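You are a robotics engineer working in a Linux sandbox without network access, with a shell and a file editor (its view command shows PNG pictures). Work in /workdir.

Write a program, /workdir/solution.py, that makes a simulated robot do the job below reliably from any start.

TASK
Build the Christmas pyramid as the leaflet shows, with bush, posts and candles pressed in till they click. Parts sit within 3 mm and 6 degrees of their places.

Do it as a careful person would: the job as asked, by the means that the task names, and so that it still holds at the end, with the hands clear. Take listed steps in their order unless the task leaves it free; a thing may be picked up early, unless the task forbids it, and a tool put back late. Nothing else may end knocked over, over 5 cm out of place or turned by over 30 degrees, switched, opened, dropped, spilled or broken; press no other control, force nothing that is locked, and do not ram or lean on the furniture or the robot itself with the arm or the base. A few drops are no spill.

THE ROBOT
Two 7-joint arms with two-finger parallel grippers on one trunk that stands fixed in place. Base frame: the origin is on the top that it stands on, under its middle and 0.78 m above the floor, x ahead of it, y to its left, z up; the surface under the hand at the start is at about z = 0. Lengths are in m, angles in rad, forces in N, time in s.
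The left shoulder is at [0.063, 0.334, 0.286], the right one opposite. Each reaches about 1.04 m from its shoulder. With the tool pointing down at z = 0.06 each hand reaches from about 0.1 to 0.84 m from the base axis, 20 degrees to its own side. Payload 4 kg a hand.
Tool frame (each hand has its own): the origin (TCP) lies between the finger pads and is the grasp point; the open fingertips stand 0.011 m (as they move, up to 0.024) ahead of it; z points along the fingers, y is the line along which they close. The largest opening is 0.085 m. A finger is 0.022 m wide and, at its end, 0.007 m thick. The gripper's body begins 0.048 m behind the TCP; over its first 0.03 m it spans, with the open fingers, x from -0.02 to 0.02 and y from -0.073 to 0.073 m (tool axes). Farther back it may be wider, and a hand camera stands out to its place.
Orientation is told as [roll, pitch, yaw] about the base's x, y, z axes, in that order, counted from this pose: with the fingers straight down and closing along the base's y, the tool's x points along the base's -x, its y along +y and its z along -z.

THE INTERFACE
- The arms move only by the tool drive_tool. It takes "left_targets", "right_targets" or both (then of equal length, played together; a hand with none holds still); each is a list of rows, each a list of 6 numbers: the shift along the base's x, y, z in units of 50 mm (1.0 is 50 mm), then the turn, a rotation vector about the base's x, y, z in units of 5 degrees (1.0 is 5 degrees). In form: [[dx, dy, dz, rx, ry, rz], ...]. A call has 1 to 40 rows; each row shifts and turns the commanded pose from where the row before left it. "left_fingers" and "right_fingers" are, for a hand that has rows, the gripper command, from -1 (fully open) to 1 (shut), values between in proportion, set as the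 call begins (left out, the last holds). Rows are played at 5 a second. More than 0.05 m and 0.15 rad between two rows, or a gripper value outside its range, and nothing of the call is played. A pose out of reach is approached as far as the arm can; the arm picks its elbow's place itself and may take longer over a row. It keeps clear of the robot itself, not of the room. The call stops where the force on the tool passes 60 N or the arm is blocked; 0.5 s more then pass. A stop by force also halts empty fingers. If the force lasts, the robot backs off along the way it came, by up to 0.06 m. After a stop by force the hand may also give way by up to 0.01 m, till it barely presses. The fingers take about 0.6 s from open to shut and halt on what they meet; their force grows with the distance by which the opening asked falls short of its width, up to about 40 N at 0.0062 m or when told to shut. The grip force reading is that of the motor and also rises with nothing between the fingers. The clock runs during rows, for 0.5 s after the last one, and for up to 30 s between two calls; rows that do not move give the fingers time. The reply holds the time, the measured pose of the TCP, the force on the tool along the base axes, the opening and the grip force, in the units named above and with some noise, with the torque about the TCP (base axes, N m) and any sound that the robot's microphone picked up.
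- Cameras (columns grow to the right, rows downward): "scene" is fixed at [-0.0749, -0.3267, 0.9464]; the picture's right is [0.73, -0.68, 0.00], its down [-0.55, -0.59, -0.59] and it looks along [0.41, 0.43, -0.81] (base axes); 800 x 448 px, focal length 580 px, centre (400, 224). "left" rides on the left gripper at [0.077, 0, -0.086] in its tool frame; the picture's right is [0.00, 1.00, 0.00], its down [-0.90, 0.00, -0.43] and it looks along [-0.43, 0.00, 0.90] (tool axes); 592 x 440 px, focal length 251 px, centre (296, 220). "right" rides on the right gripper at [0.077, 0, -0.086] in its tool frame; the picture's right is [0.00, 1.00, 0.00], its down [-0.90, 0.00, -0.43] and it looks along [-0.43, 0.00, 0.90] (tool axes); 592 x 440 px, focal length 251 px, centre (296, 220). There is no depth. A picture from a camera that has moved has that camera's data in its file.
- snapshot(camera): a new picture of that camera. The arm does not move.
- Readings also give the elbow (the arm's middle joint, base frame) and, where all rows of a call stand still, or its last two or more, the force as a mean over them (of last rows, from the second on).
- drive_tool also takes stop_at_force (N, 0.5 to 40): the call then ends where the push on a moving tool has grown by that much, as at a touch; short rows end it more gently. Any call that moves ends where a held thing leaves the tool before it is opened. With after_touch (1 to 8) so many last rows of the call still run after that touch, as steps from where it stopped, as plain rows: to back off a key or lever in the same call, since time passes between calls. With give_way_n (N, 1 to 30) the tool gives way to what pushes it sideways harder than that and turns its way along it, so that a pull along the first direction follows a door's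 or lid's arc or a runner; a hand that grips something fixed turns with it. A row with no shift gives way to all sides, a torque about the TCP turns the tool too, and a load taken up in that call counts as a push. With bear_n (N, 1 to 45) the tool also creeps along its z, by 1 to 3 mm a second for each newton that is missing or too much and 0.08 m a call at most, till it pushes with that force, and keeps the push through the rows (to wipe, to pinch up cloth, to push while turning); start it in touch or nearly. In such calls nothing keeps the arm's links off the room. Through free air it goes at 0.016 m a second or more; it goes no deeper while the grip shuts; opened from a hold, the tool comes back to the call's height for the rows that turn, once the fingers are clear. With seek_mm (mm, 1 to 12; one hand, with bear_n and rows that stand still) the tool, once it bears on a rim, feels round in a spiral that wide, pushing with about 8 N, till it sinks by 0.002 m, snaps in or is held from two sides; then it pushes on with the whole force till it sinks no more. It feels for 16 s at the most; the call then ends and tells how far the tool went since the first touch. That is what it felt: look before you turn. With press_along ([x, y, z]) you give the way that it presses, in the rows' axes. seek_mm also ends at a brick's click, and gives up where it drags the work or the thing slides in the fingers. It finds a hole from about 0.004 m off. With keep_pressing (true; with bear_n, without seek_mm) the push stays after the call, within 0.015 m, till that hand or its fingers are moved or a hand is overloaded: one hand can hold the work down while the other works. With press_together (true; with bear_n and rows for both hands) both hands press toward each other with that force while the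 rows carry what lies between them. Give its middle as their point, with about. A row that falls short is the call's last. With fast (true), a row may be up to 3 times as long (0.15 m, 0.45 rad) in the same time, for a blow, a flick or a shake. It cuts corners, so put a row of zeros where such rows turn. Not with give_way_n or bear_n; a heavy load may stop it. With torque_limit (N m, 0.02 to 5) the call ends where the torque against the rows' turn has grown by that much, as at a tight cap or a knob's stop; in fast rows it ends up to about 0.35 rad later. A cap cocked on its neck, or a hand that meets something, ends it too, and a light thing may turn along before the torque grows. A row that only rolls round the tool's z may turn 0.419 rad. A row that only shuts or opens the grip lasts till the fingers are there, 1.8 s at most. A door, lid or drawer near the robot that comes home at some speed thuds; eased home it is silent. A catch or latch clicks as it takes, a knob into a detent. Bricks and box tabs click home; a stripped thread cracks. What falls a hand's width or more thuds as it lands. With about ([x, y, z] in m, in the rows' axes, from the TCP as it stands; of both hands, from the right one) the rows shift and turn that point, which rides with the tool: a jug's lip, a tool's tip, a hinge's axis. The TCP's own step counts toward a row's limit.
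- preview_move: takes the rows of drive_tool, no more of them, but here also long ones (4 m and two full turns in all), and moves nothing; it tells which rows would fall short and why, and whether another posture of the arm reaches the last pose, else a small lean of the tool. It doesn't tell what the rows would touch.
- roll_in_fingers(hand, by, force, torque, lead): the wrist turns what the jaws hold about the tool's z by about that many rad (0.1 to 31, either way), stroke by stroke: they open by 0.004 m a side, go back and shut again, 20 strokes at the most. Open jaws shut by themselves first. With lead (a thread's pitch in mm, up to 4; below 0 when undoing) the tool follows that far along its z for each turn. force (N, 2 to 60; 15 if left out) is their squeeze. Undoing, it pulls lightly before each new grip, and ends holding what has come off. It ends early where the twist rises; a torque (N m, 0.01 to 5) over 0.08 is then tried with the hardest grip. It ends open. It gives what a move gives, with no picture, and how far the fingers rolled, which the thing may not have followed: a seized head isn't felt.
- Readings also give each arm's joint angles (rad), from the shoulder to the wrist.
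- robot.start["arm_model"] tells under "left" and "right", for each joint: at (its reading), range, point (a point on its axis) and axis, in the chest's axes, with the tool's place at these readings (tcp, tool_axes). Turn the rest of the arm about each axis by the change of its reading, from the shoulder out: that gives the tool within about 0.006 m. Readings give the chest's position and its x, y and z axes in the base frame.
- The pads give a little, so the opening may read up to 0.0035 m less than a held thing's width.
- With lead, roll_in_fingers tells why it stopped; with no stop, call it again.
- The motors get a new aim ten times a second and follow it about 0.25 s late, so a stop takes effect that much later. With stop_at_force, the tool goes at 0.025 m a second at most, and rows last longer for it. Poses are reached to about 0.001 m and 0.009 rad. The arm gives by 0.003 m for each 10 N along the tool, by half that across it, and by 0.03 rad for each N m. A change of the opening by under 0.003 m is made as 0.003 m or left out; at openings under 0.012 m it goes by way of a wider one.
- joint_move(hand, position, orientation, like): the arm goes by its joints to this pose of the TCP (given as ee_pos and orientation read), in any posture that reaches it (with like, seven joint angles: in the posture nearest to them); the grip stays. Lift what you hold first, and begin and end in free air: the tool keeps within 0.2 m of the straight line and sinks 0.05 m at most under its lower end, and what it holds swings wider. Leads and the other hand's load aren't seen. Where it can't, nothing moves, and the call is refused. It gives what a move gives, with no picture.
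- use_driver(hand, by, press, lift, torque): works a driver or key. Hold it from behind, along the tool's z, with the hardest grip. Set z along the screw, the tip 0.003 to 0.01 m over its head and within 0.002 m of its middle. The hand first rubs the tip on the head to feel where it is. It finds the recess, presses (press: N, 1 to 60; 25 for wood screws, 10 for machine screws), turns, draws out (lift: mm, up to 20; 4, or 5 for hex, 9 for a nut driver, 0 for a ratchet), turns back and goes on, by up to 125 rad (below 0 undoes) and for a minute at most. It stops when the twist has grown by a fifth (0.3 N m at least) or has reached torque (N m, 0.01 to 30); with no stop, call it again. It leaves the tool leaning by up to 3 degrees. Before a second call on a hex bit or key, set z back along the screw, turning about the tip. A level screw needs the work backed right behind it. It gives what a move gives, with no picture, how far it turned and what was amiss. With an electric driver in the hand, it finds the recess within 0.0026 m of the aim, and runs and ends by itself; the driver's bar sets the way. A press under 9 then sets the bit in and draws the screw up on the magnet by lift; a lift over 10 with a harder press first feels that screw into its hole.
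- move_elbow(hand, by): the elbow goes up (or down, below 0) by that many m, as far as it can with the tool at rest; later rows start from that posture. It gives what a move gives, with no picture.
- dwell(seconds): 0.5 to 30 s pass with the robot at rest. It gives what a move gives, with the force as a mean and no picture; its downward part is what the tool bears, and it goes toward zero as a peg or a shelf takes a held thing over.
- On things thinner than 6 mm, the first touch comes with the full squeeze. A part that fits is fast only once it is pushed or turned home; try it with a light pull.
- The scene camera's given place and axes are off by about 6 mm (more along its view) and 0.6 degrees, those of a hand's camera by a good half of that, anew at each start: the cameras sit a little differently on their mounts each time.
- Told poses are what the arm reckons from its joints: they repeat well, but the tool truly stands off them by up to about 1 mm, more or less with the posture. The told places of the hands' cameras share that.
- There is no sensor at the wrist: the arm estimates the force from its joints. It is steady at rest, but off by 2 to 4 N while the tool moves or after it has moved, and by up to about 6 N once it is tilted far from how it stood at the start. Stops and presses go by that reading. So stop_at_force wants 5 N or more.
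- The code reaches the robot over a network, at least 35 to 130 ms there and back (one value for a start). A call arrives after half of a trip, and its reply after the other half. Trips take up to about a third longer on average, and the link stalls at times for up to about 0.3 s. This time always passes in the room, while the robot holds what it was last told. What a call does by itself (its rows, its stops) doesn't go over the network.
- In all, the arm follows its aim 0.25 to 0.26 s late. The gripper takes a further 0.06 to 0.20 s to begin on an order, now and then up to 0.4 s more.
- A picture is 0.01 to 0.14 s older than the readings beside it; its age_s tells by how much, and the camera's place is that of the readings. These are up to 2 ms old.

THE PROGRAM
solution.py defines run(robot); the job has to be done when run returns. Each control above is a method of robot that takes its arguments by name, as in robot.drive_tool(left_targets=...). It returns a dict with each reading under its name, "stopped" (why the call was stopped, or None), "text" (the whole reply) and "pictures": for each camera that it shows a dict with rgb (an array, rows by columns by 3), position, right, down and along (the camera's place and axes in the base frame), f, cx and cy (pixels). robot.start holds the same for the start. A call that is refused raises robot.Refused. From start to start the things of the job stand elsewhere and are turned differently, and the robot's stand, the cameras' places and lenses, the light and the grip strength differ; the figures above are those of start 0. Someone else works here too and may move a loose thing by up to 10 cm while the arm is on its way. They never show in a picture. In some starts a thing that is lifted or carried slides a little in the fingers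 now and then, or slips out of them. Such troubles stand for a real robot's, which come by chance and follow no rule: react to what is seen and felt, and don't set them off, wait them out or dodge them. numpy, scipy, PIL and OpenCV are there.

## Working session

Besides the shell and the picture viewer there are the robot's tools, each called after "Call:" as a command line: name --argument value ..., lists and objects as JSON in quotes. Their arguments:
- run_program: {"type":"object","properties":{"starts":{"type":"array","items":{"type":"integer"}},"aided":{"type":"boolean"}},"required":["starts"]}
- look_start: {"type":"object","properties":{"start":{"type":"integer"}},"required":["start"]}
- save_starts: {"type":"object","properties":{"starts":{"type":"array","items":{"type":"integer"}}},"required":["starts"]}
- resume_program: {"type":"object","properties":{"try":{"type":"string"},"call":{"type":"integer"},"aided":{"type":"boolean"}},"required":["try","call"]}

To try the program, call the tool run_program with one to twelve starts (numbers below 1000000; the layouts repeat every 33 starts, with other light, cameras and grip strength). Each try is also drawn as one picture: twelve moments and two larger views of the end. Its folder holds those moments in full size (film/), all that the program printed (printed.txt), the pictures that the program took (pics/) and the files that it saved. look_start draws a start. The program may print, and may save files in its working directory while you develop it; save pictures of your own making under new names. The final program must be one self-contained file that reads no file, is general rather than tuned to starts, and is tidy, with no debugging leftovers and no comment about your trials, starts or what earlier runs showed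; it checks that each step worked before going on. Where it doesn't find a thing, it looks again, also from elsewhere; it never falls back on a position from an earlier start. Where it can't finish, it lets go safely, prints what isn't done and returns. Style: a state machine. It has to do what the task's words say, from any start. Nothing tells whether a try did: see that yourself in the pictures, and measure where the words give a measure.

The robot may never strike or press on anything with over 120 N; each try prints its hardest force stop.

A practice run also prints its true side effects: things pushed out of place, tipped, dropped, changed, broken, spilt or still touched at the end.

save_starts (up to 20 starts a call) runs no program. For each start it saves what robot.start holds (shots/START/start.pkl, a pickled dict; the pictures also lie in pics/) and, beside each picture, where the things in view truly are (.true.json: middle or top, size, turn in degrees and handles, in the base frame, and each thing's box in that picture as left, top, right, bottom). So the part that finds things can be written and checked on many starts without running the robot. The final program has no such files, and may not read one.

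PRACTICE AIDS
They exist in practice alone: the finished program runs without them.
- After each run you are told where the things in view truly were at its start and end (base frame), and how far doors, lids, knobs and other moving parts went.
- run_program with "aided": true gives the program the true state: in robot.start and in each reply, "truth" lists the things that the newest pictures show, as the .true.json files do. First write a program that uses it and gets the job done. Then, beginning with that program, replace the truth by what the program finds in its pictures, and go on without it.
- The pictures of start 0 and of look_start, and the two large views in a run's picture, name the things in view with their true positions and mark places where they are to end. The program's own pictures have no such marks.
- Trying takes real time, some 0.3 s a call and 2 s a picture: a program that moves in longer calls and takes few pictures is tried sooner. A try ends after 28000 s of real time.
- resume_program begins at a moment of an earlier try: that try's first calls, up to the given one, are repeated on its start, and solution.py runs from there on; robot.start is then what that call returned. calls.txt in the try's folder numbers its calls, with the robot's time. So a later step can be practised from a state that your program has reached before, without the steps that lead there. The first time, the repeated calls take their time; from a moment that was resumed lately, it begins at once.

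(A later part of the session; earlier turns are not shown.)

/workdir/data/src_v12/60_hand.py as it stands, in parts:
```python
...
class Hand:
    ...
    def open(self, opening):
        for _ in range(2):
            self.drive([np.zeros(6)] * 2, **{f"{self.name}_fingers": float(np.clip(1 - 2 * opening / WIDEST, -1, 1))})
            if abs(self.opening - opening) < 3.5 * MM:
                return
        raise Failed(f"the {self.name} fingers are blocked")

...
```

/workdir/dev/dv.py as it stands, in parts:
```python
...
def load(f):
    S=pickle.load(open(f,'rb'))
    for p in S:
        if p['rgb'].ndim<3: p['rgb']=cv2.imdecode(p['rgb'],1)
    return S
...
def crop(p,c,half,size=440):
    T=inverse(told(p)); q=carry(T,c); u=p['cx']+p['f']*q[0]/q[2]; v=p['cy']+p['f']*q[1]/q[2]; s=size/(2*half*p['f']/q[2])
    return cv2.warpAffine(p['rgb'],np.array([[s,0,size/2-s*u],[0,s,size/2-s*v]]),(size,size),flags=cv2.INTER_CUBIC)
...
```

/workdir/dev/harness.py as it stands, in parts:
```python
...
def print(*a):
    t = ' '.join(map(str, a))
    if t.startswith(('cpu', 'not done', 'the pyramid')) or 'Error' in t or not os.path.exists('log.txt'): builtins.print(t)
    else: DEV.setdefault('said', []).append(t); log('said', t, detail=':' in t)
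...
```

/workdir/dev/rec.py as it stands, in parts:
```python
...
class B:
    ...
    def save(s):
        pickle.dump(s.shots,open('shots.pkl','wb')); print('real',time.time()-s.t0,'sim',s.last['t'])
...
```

View /workdir/runs/041_start421/film.png

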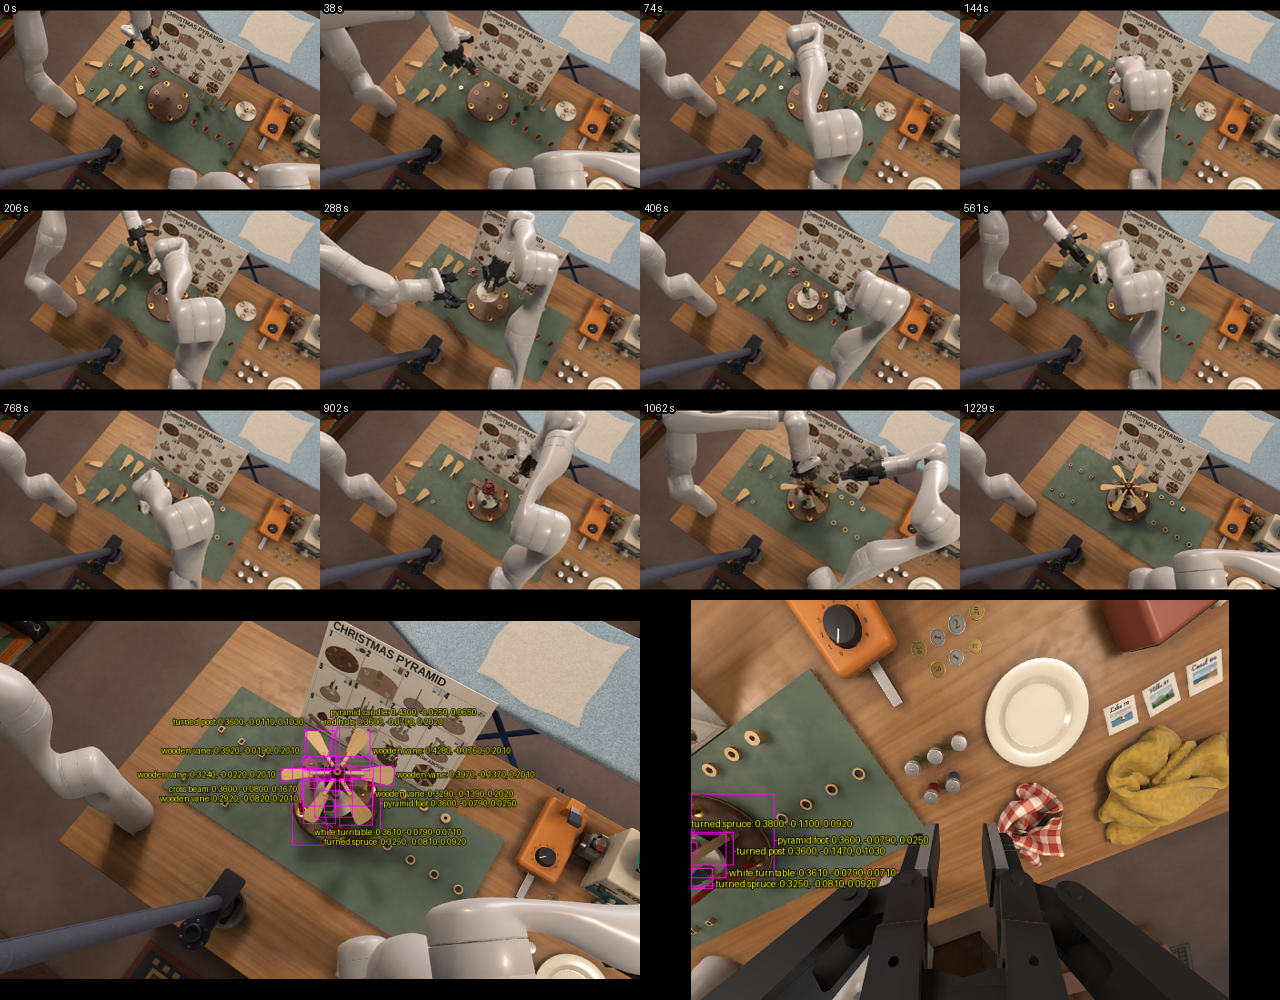

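```bash
cd /workdir && cat > v/t60.py <<'EOF'
import glob, json, re, numpy as np
from PIL import Image, ImageDraw
FY={412:.12,413:-.08,414:-.08,415:-.08,416:.12,417:-.08,418:.02,419:.12,420:-.08,421:-.08,422:.12,423:-.08}
S=250
for half,starts in enumerate((list(FY)[:6],list(FY)[6:])):
    sheet=Image.new('RGB',(S*6,S*4))
    for i,s in enumerate(starts):
        fs=sorted(glob.glob(f'runs/041_start{s}/pics/*_*.png'),key=lambda f:int(re.findall(r'/(\d+)_',f)[-1]))[-7:]
        for j,f in enumerate([fs[k] for k in (0,2,4,6)]):
            c=json.load(open(f[:-4]+'.json')); c=c.get('camera',c)
            d=np.array([.36,FY[s],.07])-c['position']; z=d@c['along']
            u,v=c['cx']+c['f']*(d@c['right'])/z, c['cy']+c['f']*(d@c['down'])/z; h=c['f']*.125/z
            im=Image.open(f).convert('RGB').crop([int(x) for x in (u-h,v-h,u+h,v+h)]).resize((S,S),Image.LANCZOS)
            ImageDraw.Draw(im).text((3,3),str(s),fill='yellow'); sheet.paste(im,(i*S,j*S))
    sheet.save(f'v/end{half}.jpg',quality=90)
EOF
python3 v/t60.py || head -c 600 runs/041_start412/pics/789_left.json
python3 - <<'EOF'
import re
L=[l.split() for l in open('/workdir/runs/041_start421/calls.txt')]
print([(l[0],l[1],l[3:]) for l in L if 'dwell' in l or len(l)>4][:20])
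EOF
```

```text
[]
```

View /workdir/v/end0.jpg

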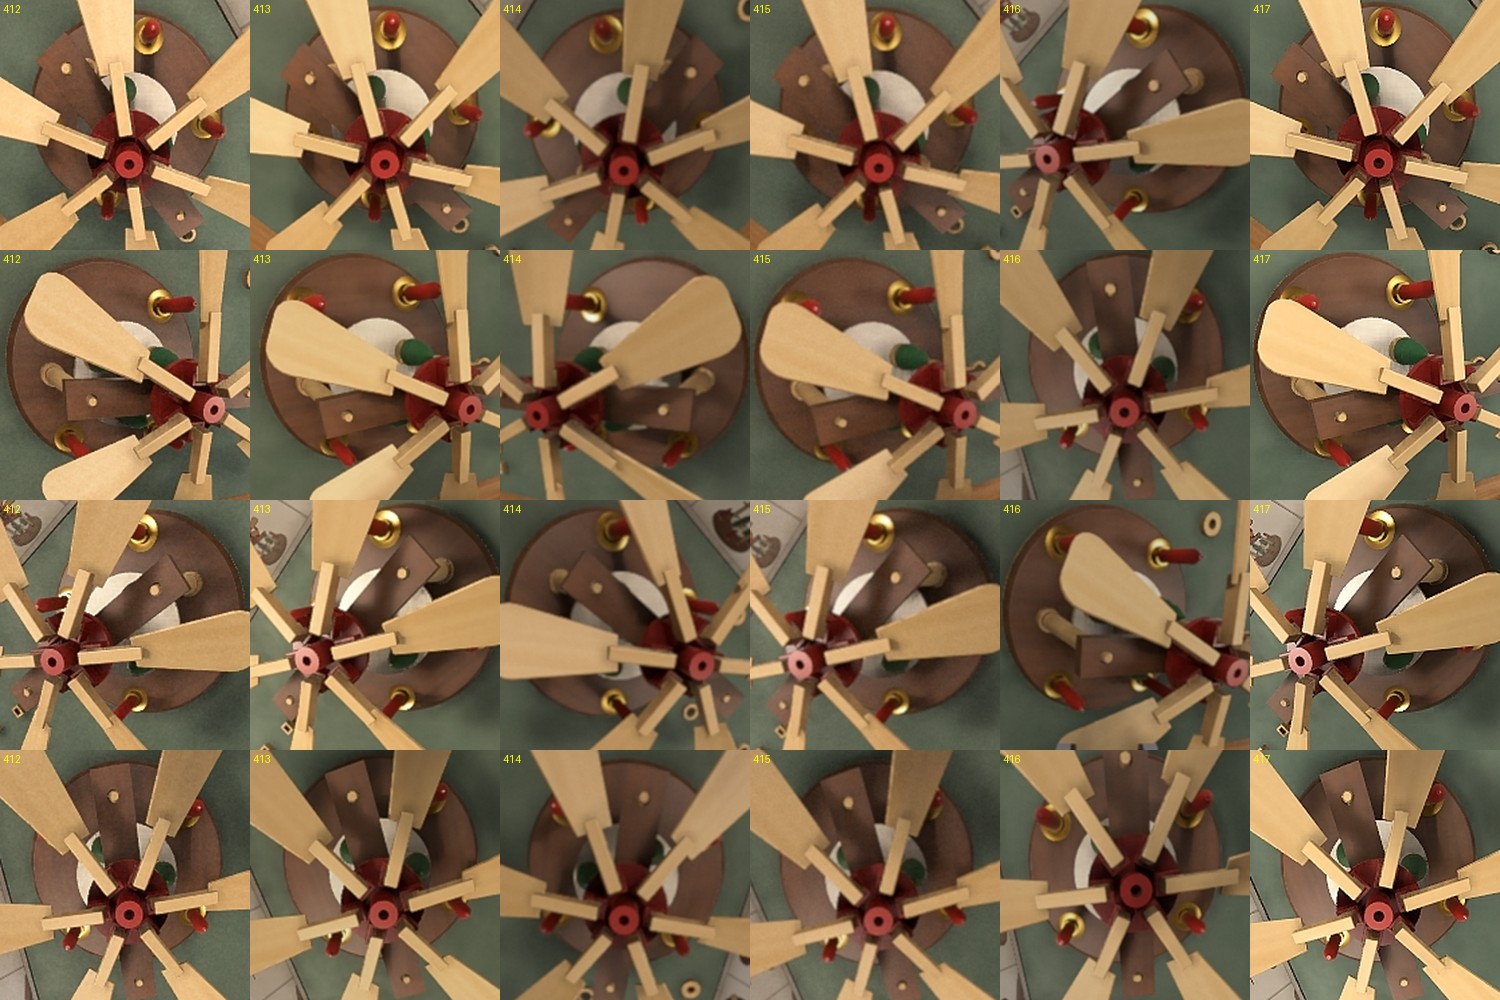

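View /workdir/v/end1.jpg

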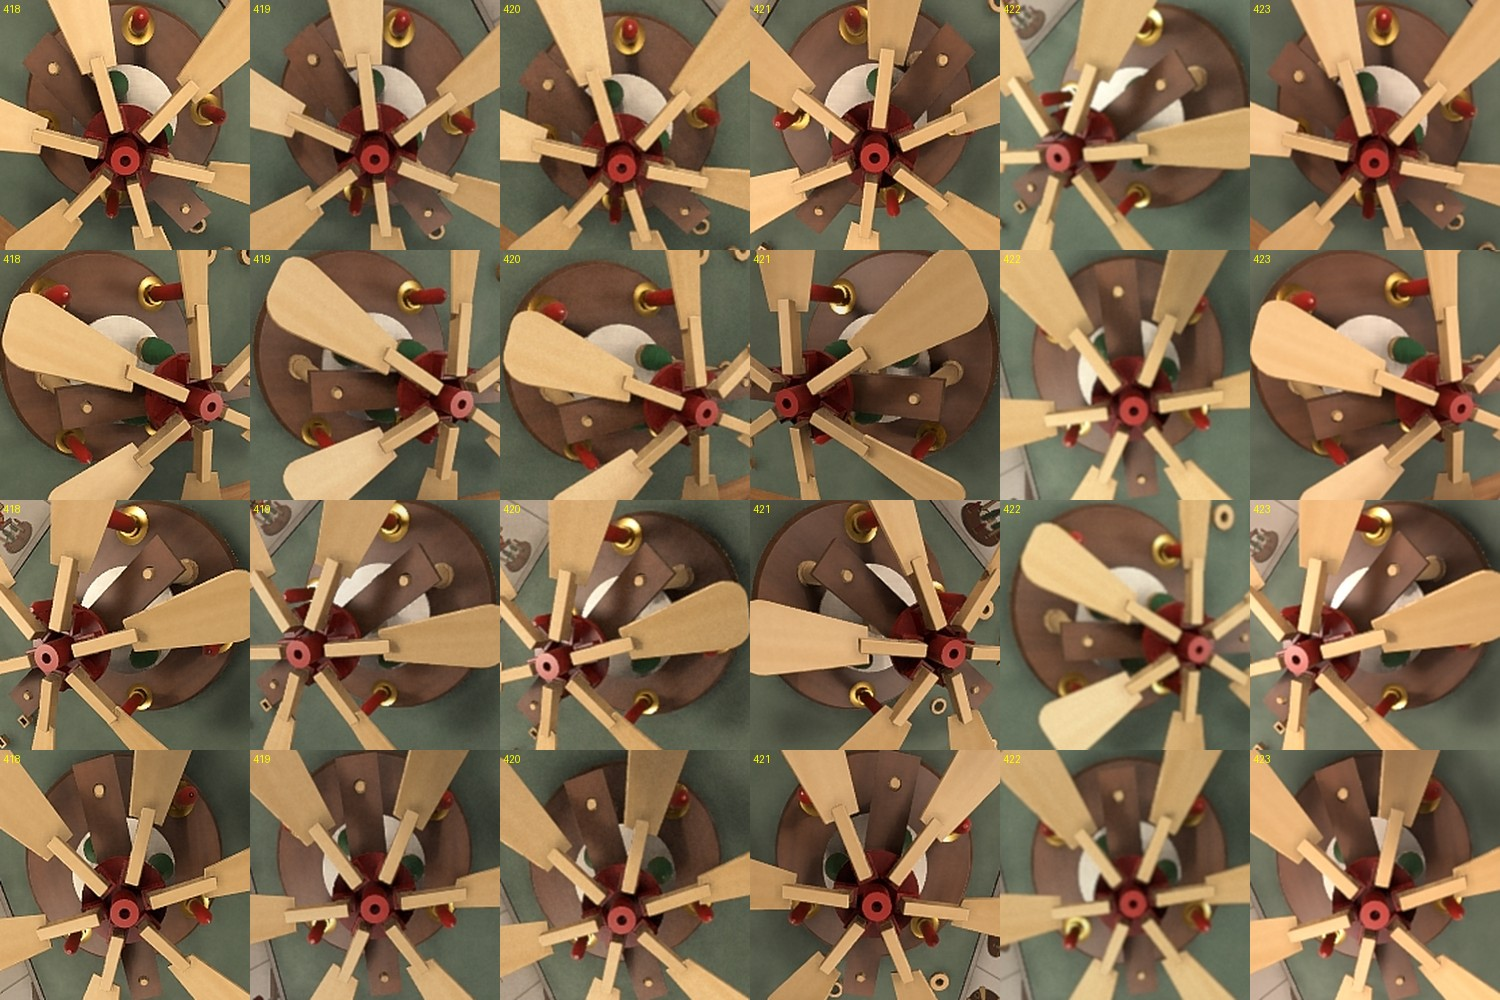

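```bash
cd /workdir && for s in 412 423; do cmp solution.py runs/041_start$s/solution.py && echo "identical to the file run on $s"; done
grep -nE "#" solution.py | grep -iE "start [0-9]|trial|run [0-9]|earlier|debug|todo|dev|practice|truth" ; grep -nE "\bopen\(|np\.load|pickle|imread|imwrite|truth" solution.py | grep -v "\.open(\|def open"
python3 - <<'EOF'
import ast
t=ast.parse(open('/workdir/solution.py').read())
for n in ast.walk(t):
    if isinstance(n,ast.ExceptHandler) and n.name and not any(isinstance(m,ast.Name) and m.id==n.name for b in n.body for m in ast.walk(b)): print('unused except name',n.lineno)
names=[m.id for m in ast.walk(t) if isinstance(m,ast.Name) and isinstance(m.ctx,ast.Load)]+[m.attr for m in ast.walk(t) if isinstance(m,ast.Attribute)]
print('unused defs',[n.name for n in ast.walk(t) if isinstance(n,(ast.FunctionDef,ast.ClassDef)) and n.name not in names and not n.name.startswith(('on_','__')) and n.name!='run'])
EOF
```

```text
identical to the file run on 412
identical to the file run on 423
unused except name 2379
unused except name 2415
unused defs []
```

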